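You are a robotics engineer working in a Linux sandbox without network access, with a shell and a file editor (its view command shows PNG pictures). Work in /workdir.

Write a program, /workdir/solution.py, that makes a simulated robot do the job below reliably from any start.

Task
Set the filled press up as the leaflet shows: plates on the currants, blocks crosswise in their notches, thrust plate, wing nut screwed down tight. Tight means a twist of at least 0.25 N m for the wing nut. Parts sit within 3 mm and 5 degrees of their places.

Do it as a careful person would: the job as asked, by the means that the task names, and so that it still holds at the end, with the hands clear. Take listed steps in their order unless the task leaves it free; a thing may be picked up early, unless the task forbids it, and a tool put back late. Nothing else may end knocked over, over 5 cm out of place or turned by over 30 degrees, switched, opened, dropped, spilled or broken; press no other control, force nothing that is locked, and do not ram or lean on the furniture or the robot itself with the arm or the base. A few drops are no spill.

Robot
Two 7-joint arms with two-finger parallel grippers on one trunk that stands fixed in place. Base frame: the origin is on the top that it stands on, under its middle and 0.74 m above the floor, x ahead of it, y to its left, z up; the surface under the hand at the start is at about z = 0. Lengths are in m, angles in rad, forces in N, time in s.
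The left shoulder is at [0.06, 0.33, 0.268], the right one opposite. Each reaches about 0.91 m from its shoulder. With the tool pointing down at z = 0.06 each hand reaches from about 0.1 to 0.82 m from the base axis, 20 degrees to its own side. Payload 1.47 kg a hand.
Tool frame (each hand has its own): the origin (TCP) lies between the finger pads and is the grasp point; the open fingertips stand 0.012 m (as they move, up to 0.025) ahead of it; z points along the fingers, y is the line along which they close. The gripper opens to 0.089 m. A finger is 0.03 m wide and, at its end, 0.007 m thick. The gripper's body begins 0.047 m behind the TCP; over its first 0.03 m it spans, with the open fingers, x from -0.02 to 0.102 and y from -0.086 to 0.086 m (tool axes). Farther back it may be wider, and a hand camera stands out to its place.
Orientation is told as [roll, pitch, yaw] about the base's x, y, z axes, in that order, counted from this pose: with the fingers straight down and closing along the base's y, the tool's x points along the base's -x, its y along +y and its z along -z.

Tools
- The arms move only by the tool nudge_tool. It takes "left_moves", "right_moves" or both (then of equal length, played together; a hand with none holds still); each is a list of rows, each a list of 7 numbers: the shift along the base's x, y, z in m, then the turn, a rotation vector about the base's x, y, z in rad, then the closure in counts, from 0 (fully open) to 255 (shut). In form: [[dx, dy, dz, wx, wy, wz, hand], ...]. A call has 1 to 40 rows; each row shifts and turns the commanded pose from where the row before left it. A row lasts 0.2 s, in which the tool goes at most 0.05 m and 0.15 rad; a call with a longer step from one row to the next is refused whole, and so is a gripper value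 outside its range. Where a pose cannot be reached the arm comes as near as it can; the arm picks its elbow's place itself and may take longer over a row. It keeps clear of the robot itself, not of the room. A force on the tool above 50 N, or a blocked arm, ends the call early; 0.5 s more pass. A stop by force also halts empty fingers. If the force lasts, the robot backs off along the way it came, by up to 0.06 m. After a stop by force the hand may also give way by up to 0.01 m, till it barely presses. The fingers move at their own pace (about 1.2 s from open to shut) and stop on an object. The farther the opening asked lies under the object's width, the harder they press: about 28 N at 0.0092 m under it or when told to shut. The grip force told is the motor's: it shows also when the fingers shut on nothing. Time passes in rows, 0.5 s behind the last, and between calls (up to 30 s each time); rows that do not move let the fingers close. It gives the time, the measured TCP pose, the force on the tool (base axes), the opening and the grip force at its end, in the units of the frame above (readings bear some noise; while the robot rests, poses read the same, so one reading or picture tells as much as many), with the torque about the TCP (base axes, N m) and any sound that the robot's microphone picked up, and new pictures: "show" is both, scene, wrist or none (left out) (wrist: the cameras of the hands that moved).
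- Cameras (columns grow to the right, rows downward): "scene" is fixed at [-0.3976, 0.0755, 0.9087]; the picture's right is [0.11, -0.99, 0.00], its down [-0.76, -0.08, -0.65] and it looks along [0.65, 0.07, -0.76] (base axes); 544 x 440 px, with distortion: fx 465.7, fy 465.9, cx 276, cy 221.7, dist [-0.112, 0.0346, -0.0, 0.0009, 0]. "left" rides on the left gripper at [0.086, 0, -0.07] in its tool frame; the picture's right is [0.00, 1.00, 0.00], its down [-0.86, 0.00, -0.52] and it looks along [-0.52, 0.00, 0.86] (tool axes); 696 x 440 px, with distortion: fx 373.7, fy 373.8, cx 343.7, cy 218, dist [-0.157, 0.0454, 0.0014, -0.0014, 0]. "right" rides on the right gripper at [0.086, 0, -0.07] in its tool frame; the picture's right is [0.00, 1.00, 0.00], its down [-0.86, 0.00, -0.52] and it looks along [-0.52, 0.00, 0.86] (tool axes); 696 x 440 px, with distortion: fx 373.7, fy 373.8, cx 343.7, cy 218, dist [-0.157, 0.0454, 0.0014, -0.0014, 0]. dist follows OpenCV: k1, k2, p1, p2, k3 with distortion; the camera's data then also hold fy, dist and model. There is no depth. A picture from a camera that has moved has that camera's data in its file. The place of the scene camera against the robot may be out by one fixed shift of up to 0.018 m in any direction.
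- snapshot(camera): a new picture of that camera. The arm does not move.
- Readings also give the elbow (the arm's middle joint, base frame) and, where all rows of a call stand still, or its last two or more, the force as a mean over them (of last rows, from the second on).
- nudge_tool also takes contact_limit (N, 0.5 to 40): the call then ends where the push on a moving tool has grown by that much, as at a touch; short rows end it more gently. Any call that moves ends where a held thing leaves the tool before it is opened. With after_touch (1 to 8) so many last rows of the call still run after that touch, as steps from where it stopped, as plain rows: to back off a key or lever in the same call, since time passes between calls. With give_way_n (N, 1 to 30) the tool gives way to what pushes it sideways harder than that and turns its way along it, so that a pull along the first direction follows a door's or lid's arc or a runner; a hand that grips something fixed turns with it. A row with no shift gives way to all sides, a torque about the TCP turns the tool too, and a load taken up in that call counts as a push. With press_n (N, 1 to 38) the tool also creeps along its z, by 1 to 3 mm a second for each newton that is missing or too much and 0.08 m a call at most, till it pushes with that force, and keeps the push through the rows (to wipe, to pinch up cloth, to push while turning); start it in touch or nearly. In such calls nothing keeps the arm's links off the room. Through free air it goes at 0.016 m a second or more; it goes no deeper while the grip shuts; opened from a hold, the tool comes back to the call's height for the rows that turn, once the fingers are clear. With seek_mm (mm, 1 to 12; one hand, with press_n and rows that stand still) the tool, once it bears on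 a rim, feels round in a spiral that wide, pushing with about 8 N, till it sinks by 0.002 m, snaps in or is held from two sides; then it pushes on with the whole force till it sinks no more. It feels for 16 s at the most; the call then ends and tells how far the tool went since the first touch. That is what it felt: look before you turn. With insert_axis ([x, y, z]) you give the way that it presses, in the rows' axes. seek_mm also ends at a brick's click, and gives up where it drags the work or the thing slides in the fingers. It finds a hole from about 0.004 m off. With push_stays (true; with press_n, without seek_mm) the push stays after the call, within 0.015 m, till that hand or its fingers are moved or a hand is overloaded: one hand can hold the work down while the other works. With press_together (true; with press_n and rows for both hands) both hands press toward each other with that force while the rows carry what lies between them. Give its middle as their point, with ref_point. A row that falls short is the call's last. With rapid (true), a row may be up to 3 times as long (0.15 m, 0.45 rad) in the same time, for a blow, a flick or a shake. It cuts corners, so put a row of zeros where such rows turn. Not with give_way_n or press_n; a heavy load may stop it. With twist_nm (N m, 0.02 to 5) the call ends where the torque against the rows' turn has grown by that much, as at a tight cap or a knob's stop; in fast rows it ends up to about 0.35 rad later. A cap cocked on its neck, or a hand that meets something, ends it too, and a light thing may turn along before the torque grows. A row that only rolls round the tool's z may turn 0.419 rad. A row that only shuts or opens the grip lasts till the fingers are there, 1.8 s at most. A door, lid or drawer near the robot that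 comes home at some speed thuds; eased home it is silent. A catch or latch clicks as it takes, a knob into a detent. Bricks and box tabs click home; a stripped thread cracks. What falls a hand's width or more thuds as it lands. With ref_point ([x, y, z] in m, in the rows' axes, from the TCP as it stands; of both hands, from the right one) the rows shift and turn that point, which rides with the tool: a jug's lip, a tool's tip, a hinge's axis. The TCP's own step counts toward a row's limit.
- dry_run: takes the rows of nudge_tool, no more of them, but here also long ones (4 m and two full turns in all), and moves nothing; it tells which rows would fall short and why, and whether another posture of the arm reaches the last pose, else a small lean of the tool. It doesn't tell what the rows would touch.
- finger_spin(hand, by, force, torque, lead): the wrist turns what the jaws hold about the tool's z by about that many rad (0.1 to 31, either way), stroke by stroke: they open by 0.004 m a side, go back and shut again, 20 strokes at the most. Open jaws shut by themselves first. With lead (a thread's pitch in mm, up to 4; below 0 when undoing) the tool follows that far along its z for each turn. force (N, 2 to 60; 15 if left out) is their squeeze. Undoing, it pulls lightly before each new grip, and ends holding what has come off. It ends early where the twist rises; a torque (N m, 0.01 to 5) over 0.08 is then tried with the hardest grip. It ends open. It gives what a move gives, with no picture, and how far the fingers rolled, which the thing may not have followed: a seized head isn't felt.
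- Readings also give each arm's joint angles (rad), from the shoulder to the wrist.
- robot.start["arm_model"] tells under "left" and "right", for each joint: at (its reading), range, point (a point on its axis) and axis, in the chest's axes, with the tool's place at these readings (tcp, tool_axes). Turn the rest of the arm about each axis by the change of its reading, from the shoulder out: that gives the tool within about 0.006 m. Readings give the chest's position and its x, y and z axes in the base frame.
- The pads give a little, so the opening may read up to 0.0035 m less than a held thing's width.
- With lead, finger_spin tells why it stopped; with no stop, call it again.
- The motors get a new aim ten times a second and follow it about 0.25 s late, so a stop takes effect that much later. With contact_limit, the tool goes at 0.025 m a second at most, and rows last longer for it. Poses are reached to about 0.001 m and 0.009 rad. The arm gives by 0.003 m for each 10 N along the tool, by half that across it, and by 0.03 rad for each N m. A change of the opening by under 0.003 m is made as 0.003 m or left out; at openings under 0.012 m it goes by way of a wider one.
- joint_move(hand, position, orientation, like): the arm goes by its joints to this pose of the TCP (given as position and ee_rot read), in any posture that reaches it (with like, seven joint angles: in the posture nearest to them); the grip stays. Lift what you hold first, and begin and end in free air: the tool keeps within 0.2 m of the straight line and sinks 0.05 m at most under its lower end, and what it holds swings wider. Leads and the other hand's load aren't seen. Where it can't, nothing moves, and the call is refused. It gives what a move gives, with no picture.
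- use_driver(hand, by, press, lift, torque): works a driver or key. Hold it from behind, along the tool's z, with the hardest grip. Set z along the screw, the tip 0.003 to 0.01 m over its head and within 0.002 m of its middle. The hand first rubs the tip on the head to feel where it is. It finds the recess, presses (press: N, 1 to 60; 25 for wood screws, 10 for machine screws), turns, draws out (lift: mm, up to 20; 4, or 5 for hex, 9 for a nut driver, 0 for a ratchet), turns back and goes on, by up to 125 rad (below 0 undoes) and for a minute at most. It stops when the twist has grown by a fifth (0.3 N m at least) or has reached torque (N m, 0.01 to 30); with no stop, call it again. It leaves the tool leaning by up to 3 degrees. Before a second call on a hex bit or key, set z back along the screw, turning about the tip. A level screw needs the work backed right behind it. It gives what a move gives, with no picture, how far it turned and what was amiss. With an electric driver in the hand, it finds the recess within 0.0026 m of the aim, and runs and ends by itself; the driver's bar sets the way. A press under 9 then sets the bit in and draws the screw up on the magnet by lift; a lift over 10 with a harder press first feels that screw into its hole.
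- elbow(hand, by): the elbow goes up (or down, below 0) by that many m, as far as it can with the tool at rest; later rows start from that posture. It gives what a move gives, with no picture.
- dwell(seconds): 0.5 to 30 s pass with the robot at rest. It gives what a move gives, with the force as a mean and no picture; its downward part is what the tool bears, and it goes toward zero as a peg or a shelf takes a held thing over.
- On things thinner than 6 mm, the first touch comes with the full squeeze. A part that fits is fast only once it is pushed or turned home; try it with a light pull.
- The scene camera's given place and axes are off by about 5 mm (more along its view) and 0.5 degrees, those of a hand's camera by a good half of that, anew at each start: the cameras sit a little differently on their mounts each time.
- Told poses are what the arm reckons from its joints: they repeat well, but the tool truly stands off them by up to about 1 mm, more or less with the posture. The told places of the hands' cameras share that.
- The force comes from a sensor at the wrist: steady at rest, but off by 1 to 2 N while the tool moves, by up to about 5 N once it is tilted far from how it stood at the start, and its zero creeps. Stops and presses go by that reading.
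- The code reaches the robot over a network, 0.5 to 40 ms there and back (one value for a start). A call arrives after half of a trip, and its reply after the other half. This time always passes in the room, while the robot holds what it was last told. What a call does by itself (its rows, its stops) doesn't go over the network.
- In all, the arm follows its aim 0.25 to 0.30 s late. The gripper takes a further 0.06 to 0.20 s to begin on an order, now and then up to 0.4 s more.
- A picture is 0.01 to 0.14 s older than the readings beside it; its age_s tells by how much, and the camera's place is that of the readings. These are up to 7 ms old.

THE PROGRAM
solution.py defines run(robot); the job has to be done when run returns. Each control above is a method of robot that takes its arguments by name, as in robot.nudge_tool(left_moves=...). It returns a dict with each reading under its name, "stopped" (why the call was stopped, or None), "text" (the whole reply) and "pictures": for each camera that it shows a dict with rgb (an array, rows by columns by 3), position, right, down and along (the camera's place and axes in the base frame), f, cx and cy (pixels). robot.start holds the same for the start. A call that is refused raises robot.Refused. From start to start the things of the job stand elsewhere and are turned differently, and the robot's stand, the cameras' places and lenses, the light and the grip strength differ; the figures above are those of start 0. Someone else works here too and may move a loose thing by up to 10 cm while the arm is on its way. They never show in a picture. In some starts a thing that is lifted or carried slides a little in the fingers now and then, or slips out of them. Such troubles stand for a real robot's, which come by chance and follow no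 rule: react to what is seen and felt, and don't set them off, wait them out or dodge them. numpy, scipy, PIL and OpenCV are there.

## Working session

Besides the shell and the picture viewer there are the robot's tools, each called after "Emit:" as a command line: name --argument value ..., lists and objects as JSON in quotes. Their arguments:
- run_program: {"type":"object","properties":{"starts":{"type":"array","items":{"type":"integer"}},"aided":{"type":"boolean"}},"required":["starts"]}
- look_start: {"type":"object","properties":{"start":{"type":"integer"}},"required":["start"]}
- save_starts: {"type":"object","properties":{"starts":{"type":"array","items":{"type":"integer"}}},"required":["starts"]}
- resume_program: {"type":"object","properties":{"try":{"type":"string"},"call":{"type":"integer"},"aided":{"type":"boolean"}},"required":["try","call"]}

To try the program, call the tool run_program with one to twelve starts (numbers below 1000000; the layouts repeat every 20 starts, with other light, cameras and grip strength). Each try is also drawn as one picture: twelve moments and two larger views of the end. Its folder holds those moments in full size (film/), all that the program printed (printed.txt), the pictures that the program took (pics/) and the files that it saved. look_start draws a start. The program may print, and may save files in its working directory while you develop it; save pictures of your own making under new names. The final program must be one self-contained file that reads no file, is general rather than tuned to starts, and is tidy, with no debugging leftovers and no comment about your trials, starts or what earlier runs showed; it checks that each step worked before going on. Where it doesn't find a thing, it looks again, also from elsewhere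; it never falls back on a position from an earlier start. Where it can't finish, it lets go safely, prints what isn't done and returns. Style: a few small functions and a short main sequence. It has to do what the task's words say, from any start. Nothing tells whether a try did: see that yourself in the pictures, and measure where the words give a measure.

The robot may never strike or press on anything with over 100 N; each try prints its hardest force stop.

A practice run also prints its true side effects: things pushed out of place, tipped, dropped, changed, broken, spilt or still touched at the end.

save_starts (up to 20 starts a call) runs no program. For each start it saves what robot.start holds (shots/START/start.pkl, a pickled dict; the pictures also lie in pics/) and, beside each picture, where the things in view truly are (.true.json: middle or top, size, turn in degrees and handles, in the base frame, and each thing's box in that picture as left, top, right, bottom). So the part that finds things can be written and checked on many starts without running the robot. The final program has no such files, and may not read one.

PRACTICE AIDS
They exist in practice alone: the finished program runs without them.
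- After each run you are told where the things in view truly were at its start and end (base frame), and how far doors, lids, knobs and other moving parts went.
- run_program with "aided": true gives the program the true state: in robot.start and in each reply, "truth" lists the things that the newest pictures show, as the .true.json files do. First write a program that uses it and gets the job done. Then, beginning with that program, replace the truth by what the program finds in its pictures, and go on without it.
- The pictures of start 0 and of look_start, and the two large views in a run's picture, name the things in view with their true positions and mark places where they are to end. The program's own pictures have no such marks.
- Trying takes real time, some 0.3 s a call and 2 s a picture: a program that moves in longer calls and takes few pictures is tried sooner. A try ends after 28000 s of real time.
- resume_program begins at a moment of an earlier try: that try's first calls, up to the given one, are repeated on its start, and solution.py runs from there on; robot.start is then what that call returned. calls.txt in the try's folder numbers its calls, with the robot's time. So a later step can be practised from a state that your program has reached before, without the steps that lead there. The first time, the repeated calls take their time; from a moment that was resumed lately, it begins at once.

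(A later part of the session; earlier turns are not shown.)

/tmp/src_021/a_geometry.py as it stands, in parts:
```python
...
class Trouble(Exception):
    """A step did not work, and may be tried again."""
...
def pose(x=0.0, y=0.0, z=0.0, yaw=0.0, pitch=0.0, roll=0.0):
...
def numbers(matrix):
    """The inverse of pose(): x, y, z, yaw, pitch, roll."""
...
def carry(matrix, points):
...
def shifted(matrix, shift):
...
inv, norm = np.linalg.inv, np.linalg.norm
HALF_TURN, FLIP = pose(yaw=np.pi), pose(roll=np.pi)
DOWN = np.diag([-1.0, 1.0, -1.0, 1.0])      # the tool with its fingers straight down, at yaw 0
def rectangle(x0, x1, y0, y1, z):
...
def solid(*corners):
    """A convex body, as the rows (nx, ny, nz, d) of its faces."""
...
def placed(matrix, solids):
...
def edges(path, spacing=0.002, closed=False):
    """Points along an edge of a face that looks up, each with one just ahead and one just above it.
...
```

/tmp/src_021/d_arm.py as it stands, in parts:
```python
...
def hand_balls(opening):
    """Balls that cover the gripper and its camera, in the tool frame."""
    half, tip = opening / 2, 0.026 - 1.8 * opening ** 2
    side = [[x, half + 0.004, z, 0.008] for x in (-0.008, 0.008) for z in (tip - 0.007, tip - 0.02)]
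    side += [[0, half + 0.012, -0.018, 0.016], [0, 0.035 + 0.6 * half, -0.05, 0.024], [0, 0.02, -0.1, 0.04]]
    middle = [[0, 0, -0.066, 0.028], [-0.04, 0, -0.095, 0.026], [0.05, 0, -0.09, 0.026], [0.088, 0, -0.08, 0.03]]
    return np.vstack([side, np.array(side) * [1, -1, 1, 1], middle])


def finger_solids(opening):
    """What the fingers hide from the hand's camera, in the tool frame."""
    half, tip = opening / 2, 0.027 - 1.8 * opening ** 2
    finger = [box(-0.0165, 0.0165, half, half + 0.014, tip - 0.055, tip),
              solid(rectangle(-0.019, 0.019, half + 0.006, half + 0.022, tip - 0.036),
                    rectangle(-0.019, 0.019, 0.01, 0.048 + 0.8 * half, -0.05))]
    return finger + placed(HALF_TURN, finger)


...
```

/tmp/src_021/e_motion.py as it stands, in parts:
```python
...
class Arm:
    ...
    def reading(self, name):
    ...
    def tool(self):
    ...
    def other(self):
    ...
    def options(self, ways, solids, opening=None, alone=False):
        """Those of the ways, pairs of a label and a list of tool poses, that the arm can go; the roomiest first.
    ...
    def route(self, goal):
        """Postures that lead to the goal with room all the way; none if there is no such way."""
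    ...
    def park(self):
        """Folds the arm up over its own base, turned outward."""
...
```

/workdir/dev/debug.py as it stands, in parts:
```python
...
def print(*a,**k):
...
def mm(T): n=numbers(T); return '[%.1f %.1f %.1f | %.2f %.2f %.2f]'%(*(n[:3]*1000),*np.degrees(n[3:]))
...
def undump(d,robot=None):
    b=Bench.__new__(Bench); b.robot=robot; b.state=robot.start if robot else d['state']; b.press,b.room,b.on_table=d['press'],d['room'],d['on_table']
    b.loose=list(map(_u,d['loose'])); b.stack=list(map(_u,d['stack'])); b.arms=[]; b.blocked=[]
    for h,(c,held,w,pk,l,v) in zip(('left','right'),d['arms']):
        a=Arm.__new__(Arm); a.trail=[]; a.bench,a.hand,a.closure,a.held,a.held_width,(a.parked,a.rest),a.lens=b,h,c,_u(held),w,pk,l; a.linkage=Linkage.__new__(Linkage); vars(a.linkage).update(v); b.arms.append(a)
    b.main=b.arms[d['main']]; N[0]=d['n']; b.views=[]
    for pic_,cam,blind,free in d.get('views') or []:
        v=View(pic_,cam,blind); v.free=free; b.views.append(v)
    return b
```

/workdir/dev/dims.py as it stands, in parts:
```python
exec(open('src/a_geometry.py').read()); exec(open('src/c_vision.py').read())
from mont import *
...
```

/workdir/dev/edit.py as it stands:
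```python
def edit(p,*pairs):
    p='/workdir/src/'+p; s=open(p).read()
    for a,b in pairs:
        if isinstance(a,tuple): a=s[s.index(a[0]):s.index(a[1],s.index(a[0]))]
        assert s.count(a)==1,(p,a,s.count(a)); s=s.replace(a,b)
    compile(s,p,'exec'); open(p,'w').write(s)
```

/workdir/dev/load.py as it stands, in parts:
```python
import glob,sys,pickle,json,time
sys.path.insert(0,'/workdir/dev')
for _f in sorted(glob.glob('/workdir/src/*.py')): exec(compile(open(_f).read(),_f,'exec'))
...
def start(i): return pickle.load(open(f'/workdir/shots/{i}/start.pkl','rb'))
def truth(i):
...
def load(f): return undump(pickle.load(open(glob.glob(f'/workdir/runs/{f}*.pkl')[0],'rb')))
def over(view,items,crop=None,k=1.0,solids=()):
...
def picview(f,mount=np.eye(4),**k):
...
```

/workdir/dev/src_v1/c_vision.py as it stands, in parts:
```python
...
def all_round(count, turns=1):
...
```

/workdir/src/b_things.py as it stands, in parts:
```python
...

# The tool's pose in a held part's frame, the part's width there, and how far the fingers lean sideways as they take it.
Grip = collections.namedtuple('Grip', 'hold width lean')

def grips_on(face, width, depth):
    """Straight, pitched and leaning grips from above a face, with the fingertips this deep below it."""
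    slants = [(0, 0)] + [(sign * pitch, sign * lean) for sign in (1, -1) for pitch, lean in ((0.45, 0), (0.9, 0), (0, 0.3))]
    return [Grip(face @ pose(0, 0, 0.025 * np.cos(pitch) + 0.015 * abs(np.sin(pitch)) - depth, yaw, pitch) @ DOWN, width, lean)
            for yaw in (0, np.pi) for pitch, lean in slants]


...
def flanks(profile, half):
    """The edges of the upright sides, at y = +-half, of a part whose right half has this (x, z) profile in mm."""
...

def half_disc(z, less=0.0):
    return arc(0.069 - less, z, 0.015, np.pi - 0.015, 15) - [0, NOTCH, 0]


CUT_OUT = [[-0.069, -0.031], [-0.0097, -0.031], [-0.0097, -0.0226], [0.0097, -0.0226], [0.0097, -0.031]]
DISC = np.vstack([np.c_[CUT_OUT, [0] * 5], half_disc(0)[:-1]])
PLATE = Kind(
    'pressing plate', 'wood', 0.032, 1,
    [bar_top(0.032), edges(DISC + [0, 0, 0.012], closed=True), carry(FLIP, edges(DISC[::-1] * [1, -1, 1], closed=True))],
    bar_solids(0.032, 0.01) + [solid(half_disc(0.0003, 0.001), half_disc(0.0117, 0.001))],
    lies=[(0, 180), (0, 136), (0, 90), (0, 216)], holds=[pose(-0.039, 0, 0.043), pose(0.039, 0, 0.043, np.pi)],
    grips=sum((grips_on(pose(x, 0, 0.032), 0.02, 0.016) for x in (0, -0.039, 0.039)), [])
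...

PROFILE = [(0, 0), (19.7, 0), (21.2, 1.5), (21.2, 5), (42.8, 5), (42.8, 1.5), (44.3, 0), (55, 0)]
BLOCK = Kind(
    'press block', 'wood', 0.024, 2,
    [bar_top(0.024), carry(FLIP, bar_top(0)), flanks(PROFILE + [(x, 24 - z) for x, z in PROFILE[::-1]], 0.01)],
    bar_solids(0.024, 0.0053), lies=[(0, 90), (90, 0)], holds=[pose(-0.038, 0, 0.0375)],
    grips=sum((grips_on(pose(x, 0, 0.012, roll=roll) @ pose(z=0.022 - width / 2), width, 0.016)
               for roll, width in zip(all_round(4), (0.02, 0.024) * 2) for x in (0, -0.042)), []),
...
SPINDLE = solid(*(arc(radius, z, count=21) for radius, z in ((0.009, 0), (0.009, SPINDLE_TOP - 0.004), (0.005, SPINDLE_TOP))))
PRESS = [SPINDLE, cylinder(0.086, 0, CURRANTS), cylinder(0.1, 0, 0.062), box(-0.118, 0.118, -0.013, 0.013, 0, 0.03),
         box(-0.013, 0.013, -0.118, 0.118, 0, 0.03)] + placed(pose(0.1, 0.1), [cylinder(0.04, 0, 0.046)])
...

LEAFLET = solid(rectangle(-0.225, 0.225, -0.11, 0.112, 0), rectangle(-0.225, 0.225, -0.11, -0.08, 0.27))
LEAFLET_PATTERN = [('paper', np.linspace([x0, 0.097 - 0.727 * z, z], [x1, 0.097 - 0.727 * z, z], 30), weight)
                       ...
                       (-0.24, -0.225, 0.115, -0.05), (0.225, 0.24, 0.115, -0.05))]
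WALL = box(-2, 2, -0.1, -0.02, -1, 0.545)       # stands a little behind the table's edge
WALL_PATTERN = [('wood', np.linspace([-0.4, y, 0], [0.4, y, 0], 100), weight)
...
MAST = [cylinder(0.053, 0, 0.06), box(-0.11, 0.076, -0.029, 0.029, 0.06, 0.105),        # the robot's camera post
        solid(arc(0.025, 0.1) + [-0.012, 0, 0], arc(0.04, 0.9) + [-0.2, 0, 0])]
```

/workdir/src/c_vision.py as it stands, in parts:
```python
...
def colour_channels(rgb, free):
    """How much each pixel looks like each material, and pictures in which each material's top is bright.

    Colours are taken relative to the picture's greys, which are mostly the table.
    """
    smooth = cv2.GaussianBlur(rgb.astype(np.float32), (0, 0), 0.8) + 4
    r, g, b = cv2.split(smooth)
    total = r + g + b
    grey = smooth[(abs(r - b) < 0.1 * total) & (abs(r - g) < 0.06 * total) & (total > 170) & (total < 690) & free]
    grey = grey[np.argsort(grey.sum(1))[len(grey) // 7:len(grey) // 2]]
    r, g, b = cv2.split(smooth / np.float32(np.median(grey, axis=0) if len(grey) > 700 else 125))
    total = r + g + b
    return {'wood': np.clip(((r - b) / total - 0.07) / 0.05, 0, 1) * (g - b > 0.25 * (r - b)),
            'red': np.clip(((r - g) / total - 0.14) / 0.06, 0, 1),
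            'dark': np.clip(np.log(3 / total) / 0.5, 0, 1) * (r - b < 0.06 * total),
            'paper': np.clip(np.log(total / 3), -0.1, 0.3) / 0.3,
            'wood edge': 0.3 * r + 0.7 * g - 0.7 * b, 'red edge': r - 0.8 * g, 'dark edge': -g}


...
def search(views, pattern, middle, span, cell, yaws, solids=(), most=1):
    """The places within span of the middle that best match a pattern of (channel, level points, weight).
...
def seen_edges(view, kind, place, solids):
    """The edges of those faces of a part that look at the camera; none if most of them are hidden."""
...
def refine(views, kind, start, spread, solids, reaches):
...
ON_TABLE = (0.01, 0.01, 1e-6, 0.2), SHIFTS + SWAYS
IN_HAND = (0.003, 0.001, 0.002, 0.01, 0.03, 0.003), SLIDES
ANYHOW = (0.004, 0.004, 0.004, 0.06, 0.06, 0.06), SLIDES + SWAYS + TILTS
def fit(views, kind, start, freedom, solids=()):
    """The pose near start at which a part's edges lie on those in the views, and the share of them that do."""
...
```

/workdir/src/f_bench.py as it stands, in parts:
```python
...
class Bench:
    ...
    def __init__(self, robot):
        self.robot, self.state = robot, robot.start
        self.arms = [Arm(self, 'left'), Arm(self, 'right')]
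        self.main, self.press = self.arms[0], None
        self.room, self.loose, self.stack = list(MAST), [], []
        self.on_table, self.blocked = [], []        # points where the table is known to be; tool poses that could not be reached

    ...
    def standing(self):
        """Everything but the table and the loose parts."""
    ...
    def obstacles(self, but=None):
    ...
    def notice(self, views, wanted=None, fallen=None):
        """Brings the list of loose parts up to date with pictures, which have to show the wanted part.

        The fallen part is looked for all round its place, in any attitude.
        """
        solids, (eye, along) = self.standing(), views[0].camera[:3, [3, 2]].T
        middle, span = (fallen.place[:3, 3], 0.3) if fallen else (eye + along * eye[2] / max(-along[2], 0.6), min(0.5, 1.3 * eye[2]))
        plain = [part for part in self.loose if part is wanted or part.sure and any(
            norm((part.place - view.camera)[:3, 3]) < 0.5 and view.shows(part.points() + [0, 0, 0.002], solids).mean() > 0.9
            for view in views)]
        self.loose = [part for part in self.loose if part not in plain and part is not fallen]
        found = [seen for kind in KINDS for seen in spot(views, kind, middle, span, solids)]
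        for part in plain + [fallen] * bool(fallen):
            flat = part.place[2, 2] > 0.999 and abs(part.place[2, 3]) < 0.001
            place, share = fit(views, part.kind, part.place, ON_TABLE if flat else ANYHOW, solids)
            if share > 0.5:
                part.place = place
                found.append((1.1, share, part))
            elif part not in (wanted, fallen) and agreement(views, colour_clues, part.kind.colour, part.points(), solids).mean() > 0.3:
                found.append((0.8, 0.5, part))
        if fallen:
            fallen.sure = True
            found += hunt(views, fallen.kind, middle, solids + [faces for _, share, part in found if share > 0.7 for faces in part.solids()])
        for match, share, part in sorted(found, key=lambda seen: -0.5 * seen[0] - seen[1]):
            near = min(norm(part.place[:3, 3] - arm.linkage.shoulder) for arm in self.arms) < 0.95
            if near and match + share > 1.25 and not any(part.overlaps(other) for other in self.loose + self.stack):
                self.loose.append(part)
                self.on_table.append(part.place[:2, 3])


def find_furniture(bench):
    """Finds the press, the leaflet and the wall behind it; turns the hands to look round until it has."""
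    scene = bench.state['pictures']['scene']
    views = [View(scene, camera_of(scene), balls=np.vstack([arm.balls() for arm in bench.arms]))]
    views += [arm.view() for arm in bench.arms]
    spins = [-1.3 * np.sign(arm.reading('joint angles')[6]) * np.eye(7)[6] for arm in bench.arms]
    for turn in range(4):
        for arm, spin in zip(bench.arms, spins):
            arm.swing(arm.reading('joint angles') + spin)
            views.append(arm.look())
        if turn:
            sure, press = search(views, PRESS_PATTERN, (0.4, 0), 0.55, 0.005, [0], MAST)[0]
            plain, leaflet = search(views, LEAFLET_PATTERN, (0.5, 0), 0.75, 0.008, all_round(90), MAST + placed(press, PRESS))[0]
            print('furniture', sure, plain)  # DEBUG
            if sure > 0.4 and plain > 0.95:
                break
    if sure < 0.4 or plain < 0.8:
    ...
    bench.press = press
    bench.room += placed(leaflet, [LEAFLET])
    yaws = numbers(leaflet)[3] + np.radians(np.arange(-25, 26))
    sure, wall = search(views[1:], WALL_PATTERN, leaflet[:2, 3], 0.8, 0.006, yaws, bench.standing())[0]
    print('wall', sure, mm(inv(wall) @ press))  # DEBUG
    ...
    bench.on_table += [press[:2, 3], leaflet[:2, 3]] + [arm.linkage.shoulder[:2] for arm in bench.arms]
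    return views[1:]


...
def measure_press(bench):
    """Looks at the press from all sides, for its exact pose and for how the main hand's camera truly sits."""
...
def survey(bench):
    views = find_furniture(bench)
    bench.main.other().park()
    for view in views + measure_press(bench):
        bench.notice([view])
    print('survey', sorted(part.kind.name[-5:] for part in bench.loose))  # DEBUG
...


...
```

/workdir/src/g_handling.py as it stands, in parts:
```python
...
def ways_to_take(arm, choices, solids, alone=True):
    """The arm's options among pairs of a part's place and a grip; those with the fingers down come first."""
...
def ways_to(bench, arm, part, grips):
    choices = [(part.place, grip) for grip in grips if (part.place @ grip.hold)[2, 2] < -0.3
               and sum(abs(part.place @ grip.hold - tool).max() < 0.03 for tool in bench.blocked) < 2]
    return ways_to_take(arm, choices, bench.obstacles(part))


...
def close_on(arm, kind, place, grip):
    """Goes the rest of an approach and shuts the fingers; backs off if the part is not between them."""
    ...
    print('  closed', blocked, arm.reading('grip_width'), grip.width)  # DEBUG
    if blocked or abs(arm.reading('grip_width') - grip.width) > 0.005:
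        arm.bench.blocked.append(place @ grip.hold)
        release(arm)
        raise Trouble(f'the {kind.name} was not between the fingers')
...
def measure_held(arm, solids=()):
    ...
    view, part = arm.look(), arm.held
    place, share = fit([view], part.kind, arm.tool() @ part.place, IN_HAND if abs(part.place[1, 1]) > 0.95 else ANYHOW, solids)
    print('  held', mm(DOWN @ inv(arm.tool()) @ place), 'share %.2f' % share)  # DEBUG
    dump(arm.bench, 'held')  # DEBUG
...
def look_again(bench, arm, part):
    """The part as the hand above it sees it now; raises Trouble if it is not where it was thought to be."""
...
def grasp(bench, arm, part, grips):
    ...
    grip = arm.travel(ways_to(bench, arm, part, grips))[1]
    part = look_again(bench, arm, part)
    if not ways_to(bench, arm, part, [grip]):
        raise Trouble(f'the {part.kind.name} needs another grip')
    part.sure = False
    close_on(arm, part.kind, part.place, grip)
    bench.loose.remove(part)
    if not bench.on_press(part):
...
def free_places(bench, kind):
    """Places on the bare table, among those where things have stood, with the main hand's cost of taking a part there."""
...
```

View /tmp/b.png

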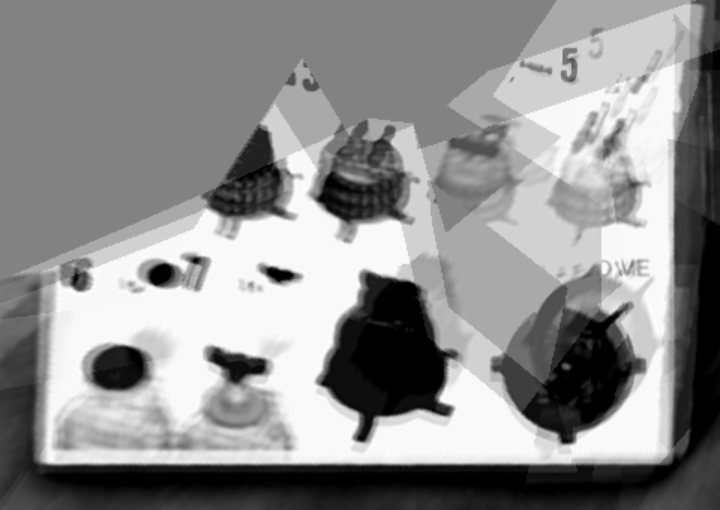

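```bash
cd /workdir; python3 - <<'E'
import sys; sys.path.insert(0,'/workdir/dev')
from edit import edit
edit('b_things.py',(("LEAFLET = solid(","WALL = box"),'''SHEET = pose(y=0.097, roll=np.radians(120))       # the leaflet leans back on a stand; this frame has y up its face
LEAFLET = Shape('paper', carry(SHEET @ FLIP, edges(rectangle(-0.21, 0.21, -0.297, 0, 0), 0.006, closed=True)),
                [solid(rectangle(-0.213, 0.213, -0.1, 0.099, 0), rectangle(-0.213, 0.213, -0.1, -0.054, 0.267))])
LEAFLET_PATTERN = [('paper', carry(SHEET, np.linspace([x0, y, 0], [x1, y, 0], 30)), weight) for x0, x1, y, weight in (
    (-0.2, 0.2, 0.145, 0.4), (-0.2, -0.03, 0.285, 0.15), (-0.2, 0.2, -0.02, -0.15), (-0.085, -0.07, 0.06, 0.15),
    (0.035, 0.055, 0.06, 0.15), (0.11, 0.135, 0.06, 0.15), (-0.175, -0.105, 0.06, -0.3), (-0.05, 0.01, 0.06, -0.3),
    (0.135, 0.175, 0.2, -0.15), (-0.235, -0.22, 0.145, -0.05), (0.22, 0.235, 0.145, -0.05))]
'''),
("# The tool's pose in a held part's frame, the part's width there","Shape = collections.namedtuple('Shape', 'colour edges solids')\n# The tool's pose in a held part's frame, the part's width there"))
edit('c_vision.py',("""'paper': np.clip(np.log(total / 3), -0.1, 0.3) / 0.3,
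            'wood edge'""","""'paper': paper, 'paper edge': 0.15 * paper,
            'wood edge'"""),("""    total = r + g + b
    return {""","""    total = r + g + b
    paper = np.clip(np.log(total / 3), -0.1, 0.3) / 0.3
    return {"""))
E
cat > /tmp/l3.py <<'E'
exec(open('/workdir/dev/load.py').read())
import re
out=[]
print(LEAFLET.edges[0],LEAFLET.edges[-1][2]-LEAFLET.edges[-1][0])
for f in sorted(glob.glob('/workdir/runs/02[12]*/*_survey.pkl')):
    b=undump(pickle.load(open(f,'rb'))); s=int(re.search(r'start(\d+)',f).group(1)); d=f.rsplit('/',1)[0]
    V=[picview(d+'/pics/000_scene')]; W=[]
    for p in sorted(glob.glob(d+'/pics/0[012]*_[lr]*.png')):
        n=int(p.split('/')[-1][:3])
        if n>N[0]: continue
        v=picview(p[:-4]); v.blind=placed(v.camera@inv(b.arms[0].lens),finger_solids(0.089)); (V if n<=12 else W).append(v)
    S=MAST+placed(b.press,PRESS)
    plain,P=search(V,LEAFLET_PATTERN,(0.5,0),0.75,0.008,all_round(90),S)[0]
    Q,sh=refine(V[1:],LEAFLET,P,(0.01,0.01,1e-6,0.04),S,(14,9,6,4))
    R,sh2=refine(V[1:]+W,LEAFLET,P,(0.01,0.01,1e-6,0.04),S,(14,9,6,4))
    t=[t for t in truth(s%20) if 'leaf' in t['name']]
    print(s,'%.2f'%plain,mm(P)[:22],mm(inv(P)@Q)[:22],'%.2f'%sh,mm(inv(Q)@R)[:22],'%.2f'%sh2,[(x['centre'],Q[:2,3]) for x in t][:1])
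    if s in (100,105,15):
        for v in sorted(V+W,key=lambda v:-len(seen_edges(v,LEAFLET,Q,[])))[1:3]: out.append(cv2.resize(over(v,[(LEAFLET._replace(solids=[]),Q),(LEAFLET._replace(solids=[]),P)]),(487,308)))
cv2.imwrite('/tmp/a.png',np.vstack([np.hstack(out[0::2]),np.hstack(out[1::2])]))
E
python3 /tmp/l3.py
```

```text
[[-0.207  -0.0515  0.2572]
 [-0.2069 -0.0515  0.2572]
 [-0.207  -0.0514  0.2573]] [0.     0.0001 0.    ]
14 1.22 [852.0 296.0 0.0 | 36. [6.6 3.5 -0.0 | 4.60 0 0.86 [-0.0 -0.4 -0.0 | 0.17 0.86 []
15 1.23 [812.0 208.0 0.0 | 56. [-4.2 -0.1 0.0 | -0.17 0.45 [-0.6 -0.8 -0.0 | -0.4 0.38 []
16 1.17 [756.0 272.0 0.0 | 52. [-1.9 -10.6 -0.0 | -3. 0.61 [0.4 1.3 0.0 | 0.21 0. 0.61 []
17 1.24 [668.0 -320.0 0.0 | 4. [-0.4 -0.5 0.0 | -1.10 0.95 [-0.9 -0.0 -0.0 | -0.0 0.57 []
18 1.15 [828.0 -296.0 0.0 | 0. [-4.4 -13.9 0.0 | -1.1 0.77 [-2.2 1.9 -0.0 | -0.26 0.69 []
19 1.17 [836.0 280.0 0.0 | 40. [7.4 5.6 0.0 | 2.34 0. 0.90 [0.1 0.1 0.0 | -0.01 0 0.84 []
22 1.24 [828.0 232.0 0.0 | 52. [-6.6 10.0 -0.0 | -1.3 0.58 [-0.1 1.1 -0.0 | 0.49  0.66 []
24 1.26 [740.0 -336.0 0.0 | 4. [-3.9 -1.9 0.0 | 0.73  0.97 [-0.0 -0.0 0.0 | 0.04  0.97 []
100 1.24 [724.0 200.0 0.0 | 44. [-2.8 4.0 0.0 | 2.60 0 0.54 [0.3 -0.2 0.0 | 0.08 0 0.63 []
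102 1.22 [812.0 232.0 0.0 | 48. [6.0 -2.0 0.0 | 3.41 0 0.48 [0.0 0.8 0.0 | 0.12 0. 0.58 []
105 1.24 [860.0 288.0 0.0 | 40. [3.0 -5.3 0.0 | 0.76 0 0.45 [0.5 0.1 -0.0 | 0.05 0 0.57 []
107 1.24 [716.0 -344.0 0.0 | 4. [0.0 0.0 0.0 | -0.00 0 0.00 [-8.7 -3.9 0.0 | -0.87 0.78 [([0.709, -0.347, 0.133], array([ 0.716, -0.344]))]
109 1.24 [820.0 240.0 0.0 | 44. [3.1 -3.9 -0.0 | 0.62  0.38 [-0.9 2.5 0.0 | -0.95  0.61 []
111 1.10 [708.0 144.0 0.0 | 32. [4.6 -6.7 -0.0 | 1.82  0.98 [0.1 -0.4 -0.0 | 0.08  0.99 [([0.714, 0.142, 0.133], array([0.7154, 0.1408]))]
113 1.16 [812.0 216.0 0.0 | 40. [2.8 0.4 0.0 | 0.81 0. 0.49 [1.2 -2.0 0.0 | 0.47 0 0.56 []
118 1.05 [828.0 -296.0 0.0 | 0. [-4.8 -0.5 -0.0 | -0.7 0.98 [-0.1 -0.1 -0.0 | -0.0 0.98 []
```

```bash
cd /workdir; python3 - <<'E'
import sys; sys.path.insert(0,'/workdir/dev')
from edit import edit
edit('b_things.py',(("SHEET = pose(","WALL = box"),'''SHEET = pose(y=0.097, yaw=np.pi, roll=np.pi / 3)        # the leaflet leans back on a stand; this frame has y up its face
LEAFLET = Shape('paper', carry(SHEET, edges(rectangle(-0.21, 0.21, 0, 0.297, 0), 0.006, closed=True)),
                [solid(rectangle(-0.213, 0.213, -0.1, 0.099, 0), rectangle(-0.213, 0.213, -0.1, -0.054, 0.267))])
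LEAFLET_PATTERN = [('paper', carry(SHEET, np.linspace([x0, y, 0], [x1, y, 0], 30)), weight) for x0, x1, y, weight in (
    (-0.2, 0.2, 0.145, 0.4), (0.03, 0.2, 0.285, 0.15), (-0.2, 0.2, -0.02, -0.15), (0.07, 0.085, 0.06, 0.15),
    (-0.055, -0.035, 0.06, 0.15), (-0.135, -0.11, 0.06, 0.15), (0.105, 0.175, 0.06, -0.3), (-0.01, 0.05, 0.06, -0.3),
    (-0.175, -0.135, 0.2, -0.15), (-0.235, -0.22, 0.145, -0.05), (0.22, 0.235, 0.145, -0.05))]
'''))
edit('f_bench.py',("    bench.room += placed(leaflet, [LEAFLET])\n","    bench.room = placed(leaflet, LEAFLET.solids) + MAST\n"),
("    return views[1:]\n","    return views[1:], leaflet\n"),
("""    views = find_furniture(bench)
    bench.main.other().park()
    for view in views + measure_press(bench):
""","""    views, leaflet = find_furniture(bench)
    bench.main.other().park()
    views += measure_press(bench)
    leaflet = refine(views, LEAFLET, leaflet, (0.01, 0.01, 1e-6, 0.04), bench.standing()[1:], (14, 9, 6, 4))[0]
    bench.room[:1] = placed(leaflet, LEAFLET.solids)
    for view in views:
"""))
E
python3 /tmp/l3.py | cut -c1-100 | head -5; for s in 105 107 111; do grep -n "no longer\|another grip" -B3 runs/022_start$s/log.txt | head -14 | cut -c1-150; ls runs/022_start$s | grep hover | tr '\n' ' '; done
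```

```text
[[0.207  0.097  0.    ]
 [0.2069 0.097  0.    ]
 [0.207  0.0971 0.0001]] [0.     0.0001 0.0001]
14 1.22 [852.0 296.0 0.0 | 36. [6.6 3.5 -0.0 | 4.60 0 0.86 [-0.0 -0.4 -0.0 | 0.17 0.86 []
15 1.23 [812.0 208.0 0.0 | 56. [-4.2 -0.1 0.0 | -0.17 0.45 [-0.6 -0.8 -0.0 | -0.4 0.38 []
158-  examined ['[355.1 704.1 30.2 | -76.50 0.05 136.58]']
159-TAKE pressing plate [493] 1 0
160-BRING left pressing plate tipped [355.1 704.1 30.2 | -76.50 0.05 136.58] [493]
161:Trying again: the pressing plate is no longer where it was.
--
163-  examined ['[355.3 704.7 29.6 | -76.67 -0.40 136.80]']
164-TAKE pressing plate [506] 1 0
165-BRING left pressing plate tipped [355.3 704.7 29.6 | -76.67 -0.40 136.80] [506]
166:Trying again: the pressing plate is no longer where it was.
--
168-  examined ['[354.7 704.5 29.5 | -76.65 -0.51 138.07]']
169-TAKE pressing plate [520] 1 0
170-BRING left pressing plate tipped [354.7 704.5 29.5 | -76.65 -0.51 138.07] [520]
171:Trying again: the pressing plate is no longer where it was.
0027_hover.pkl 0306_hover.pkl 0323_hover.pkl 0340_hover.pkl 0365_hover.pkl 0497_hover.pkl 0510_hover.pkl 0524_hover.pkl 0538_hover.pkl 0552_hover.pkl 0566_hover.pkl 0580_hover.pkl 0594_hover.pkl 0608_hover.pkl 81-  examined ['[107.0 -485.3 -0.0 | -178.60 0.00 0.00]', '[664.3 -65.4 -0.0 | -46.10 0.00 0.00]', '[588.0 -37.1 17.8 | -74.59 3.67 25.63]']
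82-TAKE pressing plate [314] 3 0
83-BRING right pressing plate  [664.3 -65.4 -0.0 | -46.10 0.00 0.00] [314]
84:Trying again: the pressing plate is no longer where it was.
--
86-  examined ['[107.0 -485.3 -0.0 | -178.60 0.00 0.00]', '[664.4 -65.5 -0.0 | -46.11 0.00 0.00]', '[588.2 -37.0 18.2 | -74.69 3.84 25.77]']
87-TAKE pressing plate [330] 3 0
88-BRING right pressing plate  [664.4 -65.5 -0.0 | -46.11 0.00 0.00] [330]
89:Trying again: the pressing plate is no longer where it was.
--
91-  examined ['[107.0 -485.3 -0.0 | -178.60 0.00 0.00]', '[664.2 -65.2 -0.0 | -46.11 0.00 0.00]', '[588.0 -36.7 18.1 | -74.95 4.19 25.55]']
92-TAKE pressing plate [346] 3 0
93-BRING right pressing plate  [664.2 -65.2 -0.0 | -46.11 0.00 0.00] [346]
94:Trying again: the pressing plate is no longer where it was.
0029_hover.pkl 0065_hover.pkl 0211_hover.pkl 0245_hover.pkl 0263_hover.pkl 0281_hover.pkl 0303_hover.pkl 0321_hover.pkl 0337_hover.pkl 0353_hover.pkl 0369_hover.pkl 0385_hover.pkl 0406_hover.pkl 0448_hover.pkl 0473_hover.pkl 0487_hover.pkl 0499_hover.pkl 0505_hover.pkl 0517_hover.pkl 0523_hover.pkl 0535_hover.pkl 0541_hover.pkl 0555_hover.pkl 0569_hover.pkl 0583_hover.pkl 0595_hover.pkl 0601_hover.pkl 0615_hover.pkl 31-  examined ['[-181.3 -329.7 -0.0 | 134.82 0.00 0.00]', '[532.0 195.6 31.2 | -155.99 0.20 -179.28]']
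32-TAKE pressing plate [92] 2 0
33-BRING right pressing plate  [-181.3 -329.7 -0.0 | 134.82 0.00 0.00] [92]
34:Trying again: the pressing plate is no longer where it was.
--
43-  examined ['[535.4 188.5 26.7 | -157.19 2.76 147.14]']
44-TAKE pressing plate [146] 1 0
45-BRING left pressing plate tipped [535.4 188.5 26.7 | -157.19 2.76 147.14] [146]
46:Trying again: the pressing plate is no longer where it was.
--
48-  examined ['[535.8 188.4 27.5 | -157.26 1.79 148.25]']
49-TAKE pressing plate [161] 1 0
50-BRING left pressing plate tipped [535.8 188.4 27.5 | -157.26 1.79 148.25] [161]
51:Trying again: the pressing plate is no longer where it was.
0027_hover.pkl 0051_hover.pkl 0072_hover.pkl 0101_hover.pkl 0130_hover.pkl 0151_hover.pkl 0165_hover.pkl 0179_hover.pkl 0193_hover.pkl 0207_hover.pkl 0221_hover.pkl 0235_hover.pkl 0249_hover.pkl 0263_hover.pkl 0277_hover.pkl 0291_hover.pkl 0305_hover.pkl 0319_hover.pkl 0333_hover.pkl 0347_hover.pkl 0361_hover.pkl 0375_hover.pkl 0389_hover.pkl 0403_hover.pkl 0417_hover.pkl 0431_hover.pkl 
```

```bash
cd /workdir; cat > /tmp/h1.py <<'E'
exec(open('/workdir/dev/load.py').read())
CASES=[('022_start105/0497_hover','left',[355.1,704.1,30.2,-76.5,0.05,136.58]),('022_start107/0321_hover','right',[664.3,-65.4,0,-46.1,0,0]),('022_start111/0151_hover','left',[535.4,188.5,26.7,-157.19,2.76,147.14])]
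out=[]
for f,h,n in CASES:
    b=load(f); a=b.arms[h=='right']; v=a.view(); P=pose(*np.array(n[:3])/1000,*np.radians(n[3:]))
    Q,sh=fit([v],PLATE,P,ANYHOW,b.standing()); print(f,len(seen_edges(v,PLATE,P,b.standing())),mm(inv(P)@Q),sh)
    out.append(over(v,[(PLATE,P)],crop=(120,0,600,330)))
cv2.imwrite('/tmp/a.png',np.hstack(out))
E
python3 /tmp/h1.py
```

```text
022_start105/0497_hover 0 [0.0 0.0 -0.0 | -0.00 0.00 0.00] 0.0
022_start107/0321_hover 351 [1.4 1.9 5.6 | -0.33 -0.40 0.34] 0.8319088319088319
022_start111/0151_hover 0 [0.0 0.0 0.0 | 0.00 0.00 -0.00] 0.0
```

View /tmp/a.png

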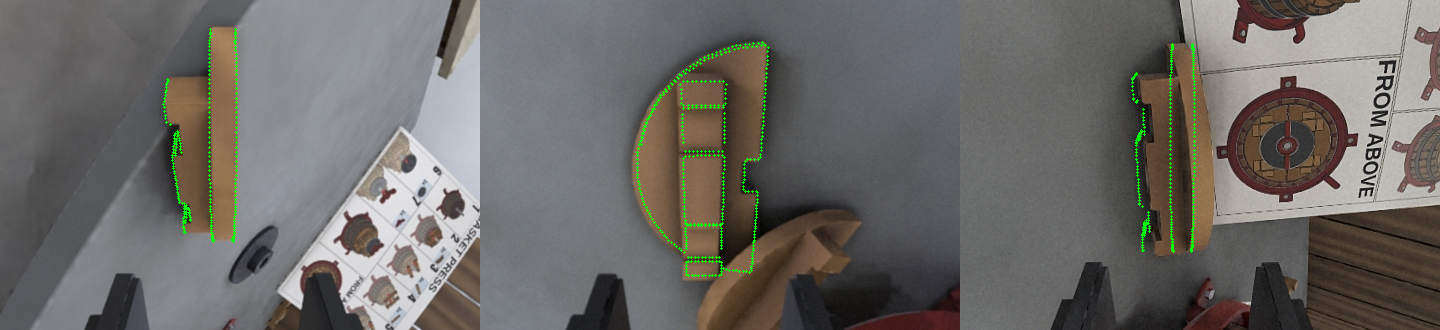

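```bash
cd /workdir; cp -r src /tmp/src_022; python3 - <<'E'
import sys; sys.path.insert(0,'/workdir/dev')
from edit import edit
edit('b_things.py',("def half_disc(z, less=0.0):",'''def rims(outline, height):
    """The lower and the upper edges of an upright wall round an anticlockwise outline."""
    points, ahead, _ = edges(outline, closed=True).swapaxes(0, 1)
    outside = points + np.cross(ahead - points, [0, 0, 1])
    return np.vstack([np.stack([points, ahead, outside], axis=1), np.stack([points, 2 * points - ahead, outside], axis=1) + [0, 0, height]])


def half_disc(z, less=0.0):'''),
("""CUT_OUT = [[""","""PROFILE = [(0, 0), (19.7, 0), (21.2, 1.5), (21.2, 5), (42.8, 5), (42.8, 1.5), (44.3, 0), (55, 0)]
CUT_OUT = [["""),
("""PROFILE = [(0, 0), (19.7, 0), (21.2, 1.5), (21.2, 5), (42.8, 5), (42.8, 1.5), (44.3, 0), (55, 0)]
BLOCK""","BLOCK"),
("""carry(FLIP, edges(DISC[::-1] * [1, -1, 1], closed=True))],""","""carry(FLIP, edges(DISC[::-1] * [1, -1, 1], closed=True)),
     rims(DISC, 0.012), flanks([(55, 12)] + [(x, 32 - z) for x, z in PROFILE[::-1]], 0.01)],"""))
E
python3 /tmp/h1.py; cat > /tmp/h2.py <<'E'
exec(open('/workdir/dev/load.py').read())
import copy
OLD=copy.copy(PLATE); OLD.edges=PLATE.edges[abs(PLATE.edges[:,2,2]-PLATE.edges[:,0,2])>5e-5]; print(len(OLD.edges),len(PLATE.edges))
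R={'held':[],'hover':[],'placed':[]}
for what in R:
  for f in sorted(glob.glob(f'/workdir/runs/021*/*_{what}.pkl')):
    b=undump(pickle.load(open(f,'rb'))); a=b.main; S=placed(b.press,[SPINDLE])
    if what=='held':
        if not(a.held and a.held.kind is PLATE): continue
        P=a.tool()@a.held.place; fr=IN_HAND
    else:
        c=[p for p in b.loose if norm(p.place[:2,3]-a.tool()[:2,3])<0.07]
        if not c or c[0].kind is not PLATE: continue
        P=c[0].place; fr=ON_TABLE if what=='hover' else ANYHOW
    v=a.view(); (A,sa),(B,sb)=[fit([v],k,P,fr,S) for k in (OLD,PLATE)]
    R[what].append(np.r_[sa,sb,numbers(inv(A)@B)*[1000,1000,1000,57,57,57]])
  r=np.array(R[what]); print(what,len(r),'mean',r.mean(0).round(2),'\n  min',r.min(0).round(2),'\n  max',r.max(0).round(2))
E
python3 /tmp/h2.py
```

```text
022_start105/0497_hover 173 [0.0 -0.9 -0.3 | 0.40 -0.19 -0.63] 0.9075144508670521
022_start107/0321_hover 351 [1.4 1.9 5.6 | -0.33 -0.40 0.34] 0.8319088319088319
022_start111/0151_hover 174 [-1.1 -1.1 -4.2 | 1.32 2.25 -10.67] 0.8793103448275862
536 1034
held 49 mean [ 0.8   0.8  -0.   -0.    0.    0.    0.   -0.01] 
  min [ 0.65  0.64 -0.43 -0.13 -0.03 -0.01 -0.07 -0.32] 
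  max [0.88 0.88 0.12 0.08 0.06 0.08 0.26 0.02]
hover 21 mean [ 0.89  0.89 -0.   -0.    0.   -0.    0.   -0.  ] 
  min [ 0.79  0.79 -0.   -0.   -0.   -0.    0.   -0.  ] 
  max [0.96 0.96 0.   0.   0.   0.   0.   0.  ]
placed 15 mean [ 0.92  0.92  0.    0.   -0.    0.    0.   -0.  ] 
  min [ 0.87  0.87 -0.   -0.   -0.   -0.    0.   -0.  ] 
  max [0.97 0.97 0.   0.   0.   0.   0.   0.  ]
```

```bash
cd /workdir; for s in 107 118; do grep -n "another grip" -B3 runs/022_start$s/log.txt | head -24 | cut -c1-150; done; grep -n "closed False 0.05" -B4 -A3 runs/022_start118/log.txt | cut -c1-150 | head -30
```

```text
144-TAKE pressing plate [495] 1 0
145-BRING left pressing plate tipped [745.5 -73.2 30.8 | -20.14 0.29 136.62] [495]
146-  seen [744.9 -73.4 30.3 | -19.79 -0.18 136.39] was off by [-0.4 -0.0 0.7 | 0.07 0.58 -0.23]
147:Trying again: the pressing plate needs another grip.
--
153-TAKE pressing plate [513] 1 0
154-BRING left pressing plate tipped [746.1 -73.1 30.6 | -20.06 0.09 136.40] [513]
155-  seen [745.0 -73.5 30.4 | -20.16 0.11 136.62] was off by [-1.0 0.4 0.8 | 0.06 -0.08 0.23]
156:Trying again: the pressing plate needs another grip.
--
162-TAKE pressing plate [531] 1 0
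163-BRING left pressing plate tipped [745.5 -73.5 30.6 | -20.18 0.27 136.65] [531]
164-  seen [745.2 -73.2 30.5 | -20.00 0.09 136.43] was off by [-0.4 -0.3 -0.0 | -0.01 0.26 -0.22]
165:Trying again: the pressing plate needs another grip.
--
186-TAKE pressing plate [591] 1 0
187-BRING left pressing plate tipped [745.2 -73.1 30.8 | -20.20 0.44 136.56] [591]
188-  seen [745.2 -73.5 30.2 | -20.17 0.39 136.47] was off by [0.1 -0.1 0.7 | 0.01 0.06 -0.10]
189:Trying again: the pressing plate needs another grip.
51-TAKE pressing plate [147] 1 0
52-BRING left pressing plate tipped [167.1 -184.7 31.7 | 135.21 0.18 -179.42] [147]
53-  seen [166.9 -185.0 32.2 | 135.15 0.16 179.70] was off by [-0.1 -0.4 -0.5 | 0.06 0.03 -0.88]
54:Trying again: the pressing plate needs another grip.
--
122-TAKE pressing plate [337] 1 0
123-BRING right pressing plate tipped [123.1 -238.7 31.0 | 140.41 -0.12 -142.75] [337]
124-  seen [120.9 -241.2 28.4 | 140.31 -0.27 -142.63] was off by [0.1 -1.1 4.1 | -0.01 0.18 0.12]
125:Trying again: the pressing plate needs another grip.
--
130-TAKE pressing plate [357] 1 0
131-BRING right pressing plate tipped [123.4 -238.3 31.1 | 140.41 -0.04 -142.54] [357]
132-  seen [120.9 -241.1 28.4 | 140.26 -0.25 -143.16] was off by [0.1 -1.4 4.4 | -0.01 0.25 -0.62]
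133:Trying again: the pressing plate needs another grip.
--
138-TAKE pressing plate [377] 1 0
139-BRING right pressing plate tipped [123.4 -238.4 31.1 | 140.38 -0.06 -142.70] [377]
140-  seen [120.8 -241.4 28.5 | 140.69 0.10 -142.35] was off by [0.1 -1.6 4.5 | -0.15 -0.31 0.35]
141:Trying again: the pressing plate needs another grip.
--
146-TAKE pressing plate [397] 1 0
147-BRING right pressing plate tipped [123.3 -238.3 31.0 | 140.32 -0.14 -142.51] [397]
148-  seen [120.6 -241.3 28.6 | 140.20 -0.37 -142.82] was off by [0.1 -1.6 4.4 | -0.05 0.25 -0.31]
149:Trying again: the pressing plate needs another grip.
22-  lies [0.2 31.6 124.2 | -0.21 0.42 0.12] share 0.93 [449.8 -71.3 124.2 | -179.99 0.42 0.12]
23-TAKE pressing plate [69] 1 0
24-BRING left pressing plate tipped [175.5 -175.7 31.7 | 132.80 -0.10 -179.70] [69]
25-  seen [175.6 -175.5 32.1 | 132.87 0.42 -179.87] was off by [0.1 0.1 -0.4 | -0.07 -0.53 -0.17]
26:  closed False 0.0585 0.068
27-Trying again: the pressing plate was not between the fingers.
28-  hunted 25934 [('0.45', '[172.4 -178.4 19.6 | -46.98 -0.20 -0.42]'), ('0.44', '[172.4 -178.3 19.6 | -46.96 -0.22 -0.31]'), ('0.45', '[172.4 -178.4
29-  examined ['[172.5 -178.2 31.7 | 133.05 0.20 -179.37]']
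30-TAKE pressing plate [88] 1 0
31-BRING left pressing plate tipped [172.5 -178.2 31.7 | 133.05 0.20 -179.37] [88]
32-  seen [172.4 -178.7 32.2 | 133.00 -0.28 179.52] was off by [-0.3 -0.4 -0.5 | 0.04 0.49 -1.11]
33:  closed False 0.0588 0.068
34-Trying again: the pressing plate was not between the fingers.
35-  hunted 26067 [('0.44', '[170.0 -180.6 19.7 | -46.32 -0.12 -0.49]'), ('0.44', '[170.0 -180.6 19.7 | -46.33 -0.11 -0.39]'), ('0.26', '[161.3 -168.4
36-  examined ['[170.1 -180.5 31.8 | 133.68 0.09 -179.63]']
37-TAKE pressing plate [107] 1 0
38-BRING left pressing plate tipped [170.1 -180.5 31.8 | 133.68 0.09 -179.63] [107]
39-  seen [169.9 -180.1 31.6 | 133.68 -0.16 -179.56] was off by [0.4 0.1 0.2 | -0.00 0.25 0.07]
40:  closed False 0.0588 0.068
41-Trying again: the pressing plate was not between the fingers.
42-  hunted 27092 [('0.27', '[179.8 -196.8 48.1 | 102.94 -12.95 -160.06]'), ('0.20', '[181.6 -187.9 54.2 | 104.33 -0.59 -144.49]'), ('0.28', '[174.2 -
43-  examined ['[168.0 -183.1 31.3 | 134.21 0.31 -179.68]']
44-TAKE pressing plate [127] 1 0
45-BRING left pressing plate tipped [168.0 -183.1 31.3 | 134.21 0.31 -179.68] [127]
46-  seen [167.7 -182.6 31.9 | 134.05 -0.15 -179.51] was off by [0.5 0.1 -0.5 | 0.16 0.46 0.17]
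47:  closed False 0.0588 0.068
48-Trying again: the pressing plate was not between the fingers.
49-  hunted 27912 [('0.45', '[167.0 -184.8 19.7 | -44.87 -0.15 -0.38]'), ('0.66', '[172.4 -191.4 31.8 | 119.94 0.22 179.31]'), ('0.44', '[167.0 -184.8
50-  examined ['[167.1 -184.7 31.7 | 135.21 0.18 -179.42]']
--
```

```bash
cd /workdir; python3 - <<'E'
import sys; sys.path.insert(0,'/workdir/dev')
from edit import edit
edit('b_things.py',("def grips_on(face, width, depth):",'''def fingertip(opening):
    """How far the fingertips stand ahead of the tool's origin."""
    return 0.026 - 1.8 * opening ** 2


def grips_on(face, width, depth):'''),("0.025 * np.cos(pitch) + 0.015","fingertip(width) * np.cos(pitch) + 0.015"))
edit('d_arm.py',("half, tip = opening / 2, 0.026 - 1.8 * opening ** 2","half, tip = opening / 2, fingertip(opening)"),("half, tip = opening / 2, 0.027 - 1.8 * opening ** 2","half, tip = opening / 2, fingertip(opening) + 0.001"))
edit('f_bench.py',("self.on_table, self.blocked = [], []        # points where the table is known to be; tool poses that could not be reached","self.on_table, self.tried = [], []      # points where the table is known to be; tool poses of grips that failed"),
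("""            place, share = fit(views, part.kind, part.place, ON_TABLE if flat else ANYHOW, solids)
""","""            place, share = fit(views, part.kind, part.place, ON_TABLE if flat else ANYHOW, solids)
            if flat and share <= 0.5 and part is wanted:
                place, share = fit(views, part.kind, part.place, ANYHOW, solids)
"""))
edit('g_handling.py',("< 0.03 for tool in bench.blocked) < 2]","< 0.05 for tool in bench.tried) < 2]"),
("""abs(arm.reading('grip_width') - grip.width) > 0.005:
        arm.bench.blocked.append(place @ grip.hold)
""","""abs(arm.reading('grip_width') - grip.width) > max(0.005, 0.16 * grip.width):
"""),
("""    place, share = fit([view], part.kind, arm.tool() @ part.place, IN_HAND if abs(part.place[1, 1]) > 0.95 else ANYHOW, solids)
""","""    square = abs(part.place[1, 1]) > 0.95 and arm.held_width < 0.04      # flat faces between the fingers leave little play
    place, share = fit([view], part.kind, arm.tool() @ part.place, IN_HAND if square else ANYHOW, solids)
"""),
("""    part = look_again(bench, arm, part)
    if not ways_to(bench, arm, part, [grip]):
        raise Trouble(f'the {part.kind.name} needs another grip')
    part.sure = False
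    close_on(arm, part.kind, part.place, grip)
""","""    bench.tried.append(part.place @ grip.hold)
    part = look_again(bench, arm, part)
    grips = [grip._replace(hold=grip.hold @ pose(z=-back)) for back in (0, 0.002, 0.004)]
    grips = [grip for grip in grips if ways_to_take(arm, [(part.place, grip)], bench.obstacles(part))]
    if not grips:
        raise Trouble(f'the {part.kind.name} needs another grip')
    part.sure = False
    close_on(arm, part.kind, part.place, grips[0])
    bench.tried.pop()
"""))
E
sed -i 's/b.blocked=\[\]/b.tried=[]/' dev/debug.py; grep -n "meet\|held\|closed\|Trying\|BRING" runs/022_start109/log.txt | head -20 | cut -c1-140; ls runs/022_start109 | head -30 | tr '\n' ' '
cat > /tmp/p1.py <<'E'
exec(open('/workdir/dev/load.py').read())
class R: 
    class Refused(Exception): pass
b=load('022_start109/0115_t'); b.robot=R; arm=b.arms[1]; part=arm.held
print(arm.reading('joint angles'),mm(arm.tool()@DOWN),mm(arm.tool()@part.place),mm(b.press))
places=free_places(b,part.kind); print(len(places),np.unique(np.round([p[:2,3] for p,c in places],2),axis=0).tolist())
for rest in part.kind.rests:
    tools = [(place @ turn @ rest @ inv(part.place), cost) for place, cost in places for turn in part.kind.turns[:2]]
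    ways = [((tool, cost), [shifted(tool, [0, 0, 0.06]), shifted(tool, [0, 0, 0.004]), tool @ pose(z=-0.1)]) for tool, cost in tools]
    o=sorted(arm.options(ways, b.obstacles()), key=lambda option: option.cost + 2 * option.label[1]); print(mm(rest),len(o))
    for x in o[:4]: print('  ',x.cost,x.posture.round(2),mm(x.label[0]@DOWN),len(arm.route(x.posture)))
E
python3 /tmp/p1.py
```

```text
7:  closed False 0.0201 0.02
8:  held [-38.7 0.1 -42.9 | -0.36 -0.16 0.03] share 0.74
10:Trying again: the pressing plate slipped out of the fingers.
15:  closed False 0.0201 0.02
16:  held [-38.6 0.2 -43.1 | -0.41 -0.01 0.10] share 0.73
17:  held [-38.6 0.1 -42.9 | -0.39 -0.04 0.08] share 0.79
18:  held [-38.6 0.1 -42.9 | -0.40 0.02 0.08] share 0.83
24:BRING left pressing plate tipped [371.8 32.1 44.4 | -150.91 13.94 -174.57] [77]
26:  closed False 0.0673 0.068
27:  held [-0.5 2.2 -13.2 | -0.04 -0.01 -179.98] share 0.76
28:  held [-0.6 2.2 -13.1 | -0.10 0.11 -179.96] share 0.66
29:  held [-0.6 2.2 -13.2 | -0.15 0.01 -179.92] share 0.68
30:  closed False 0.0201 0.02
31:  held [-9.7 0.0 -57.5 | 180.00 -51.57 -0.00] share 0.00
32:Trying again: the right arm finds no clear way.
33:Trying again: the right arm finds no clear way.
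34:Trying again: the right arm finds no clear way.
35:Trying again: the right arm finds no clear way.
36:Trying again: the right arm finds no clear way.
37:Trying again: the right arm finds no clear way.
0022_survey.pkl 0026_hover.pkl 0032_held.pkl 0037_trouble.pkl 0048_examine.pkl 0052_hover.pkl 0058_held.pkl 0068_held.pkl 0070_held.pkl 0077_placed.pkl 0081_hover.pkl 0087_held.pkl 0101_held.pkl 0105_held.pkl 0105_meet.pkl 0113_held.pkl 0115_trouble.pkl calls.txt film film.png log.txt pics printed.txt solution.py [ 0.494 -0.354  0.183  2.702  1.632  1.007 -1.772] [266.3 43.4 233.1 | -132.12 54.32 -47.61] [259.7 99.4 218.4 | -48.66 -54.38 132.28] [417.3 219.2 0.0 | -135.25 0.00 0.00]
37 [[0.27, 0.07], [0.27, 0.37], [0.36, 0.42], [0.42, 0.43], [0.47, 0.42], [0.57, 0.37], [0.61, 0.41]]
[0.0 0.0 0.0 | 0.00 0.00 0.00] 0
[0.0 0.0 32.0 | 0.00 0.00 180.00] 0
[0.0 0.0 30.2 | 0.00 0.00 136.00] 0
[0.0 0.0 31.0 | 0.00 0.00 90.00] 0
[0.0 0.0 31.8 | 0.00 0.00 -144.00] 0
```

```bash
cat /tmp/t.py | cut -c1-260; cat /tmp/all.sh; ls /tmp/*.py
```

```text
exec(open('/workdir/dev/fake.py').read()); blind()
import builtins
for i in map(int,sys.argv[1:]):
    t=time.time(); r,b=world(i); builtins.print('== layout',i,b.main.hand,len(b.loose),mm(b.press))
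    try:
        b.main.other().park(); list(build(b)); withdraw(b)
    except (Trouble,Impasse,SystemExit) as e: builtins.print('FAIL',e)
    builtins.print('   calls',r.n,'time %.0f'%(time.time()-t),'routes',np.percentile(ROUTES,[50,90,100],axis=0).T.round(1).tolist(),ROUTES.clear() or '',flush=True)
export OMP_NUM_THREADS=1; (timeout 400 python3 -u $1 0 1 2 3 4 5 6 7 8 9 > /tmp/o1.txt 2>&1 &  timeout 400 python3 -u $1 10 11 12 13 14 15 16 17 18 19 > /tmp/o2.txt 2>&1; wait); cat /tmp/o1.txt /tmp/o2.txt | sed 's/ \[[0-9]*\]$//' | awk '/^==/{delete s} !s[$0]++' | cut -c1-200
/tmp/ba.py
/tmp/blob.py
/tmp/h1.py
/tmp/h2.py
/tmp/hunt.py
/tmp/k.py
/tmp/l1.py
/tmp/l2.py
/tmp/l3.py
/tmp/p1.py
/tmp/r.py
/tmp/t.py
/tmp/t1.py
/tmp/t10.py
/tmp/t11.py
/tmp/t12.py
/tmp/t13.py
/tmp/t14.py
/tmp/t15.py
/tmp/t16.py
/tmp/t17.py
/tmp/t2.py
/tmp/t3.py
/tmp/t4.py
/tmp/t5.py
/tmp/t6.py
/tmp/t7.py
/tmp/t8.py
/tmp/t9.py
/tmp/x.py
```

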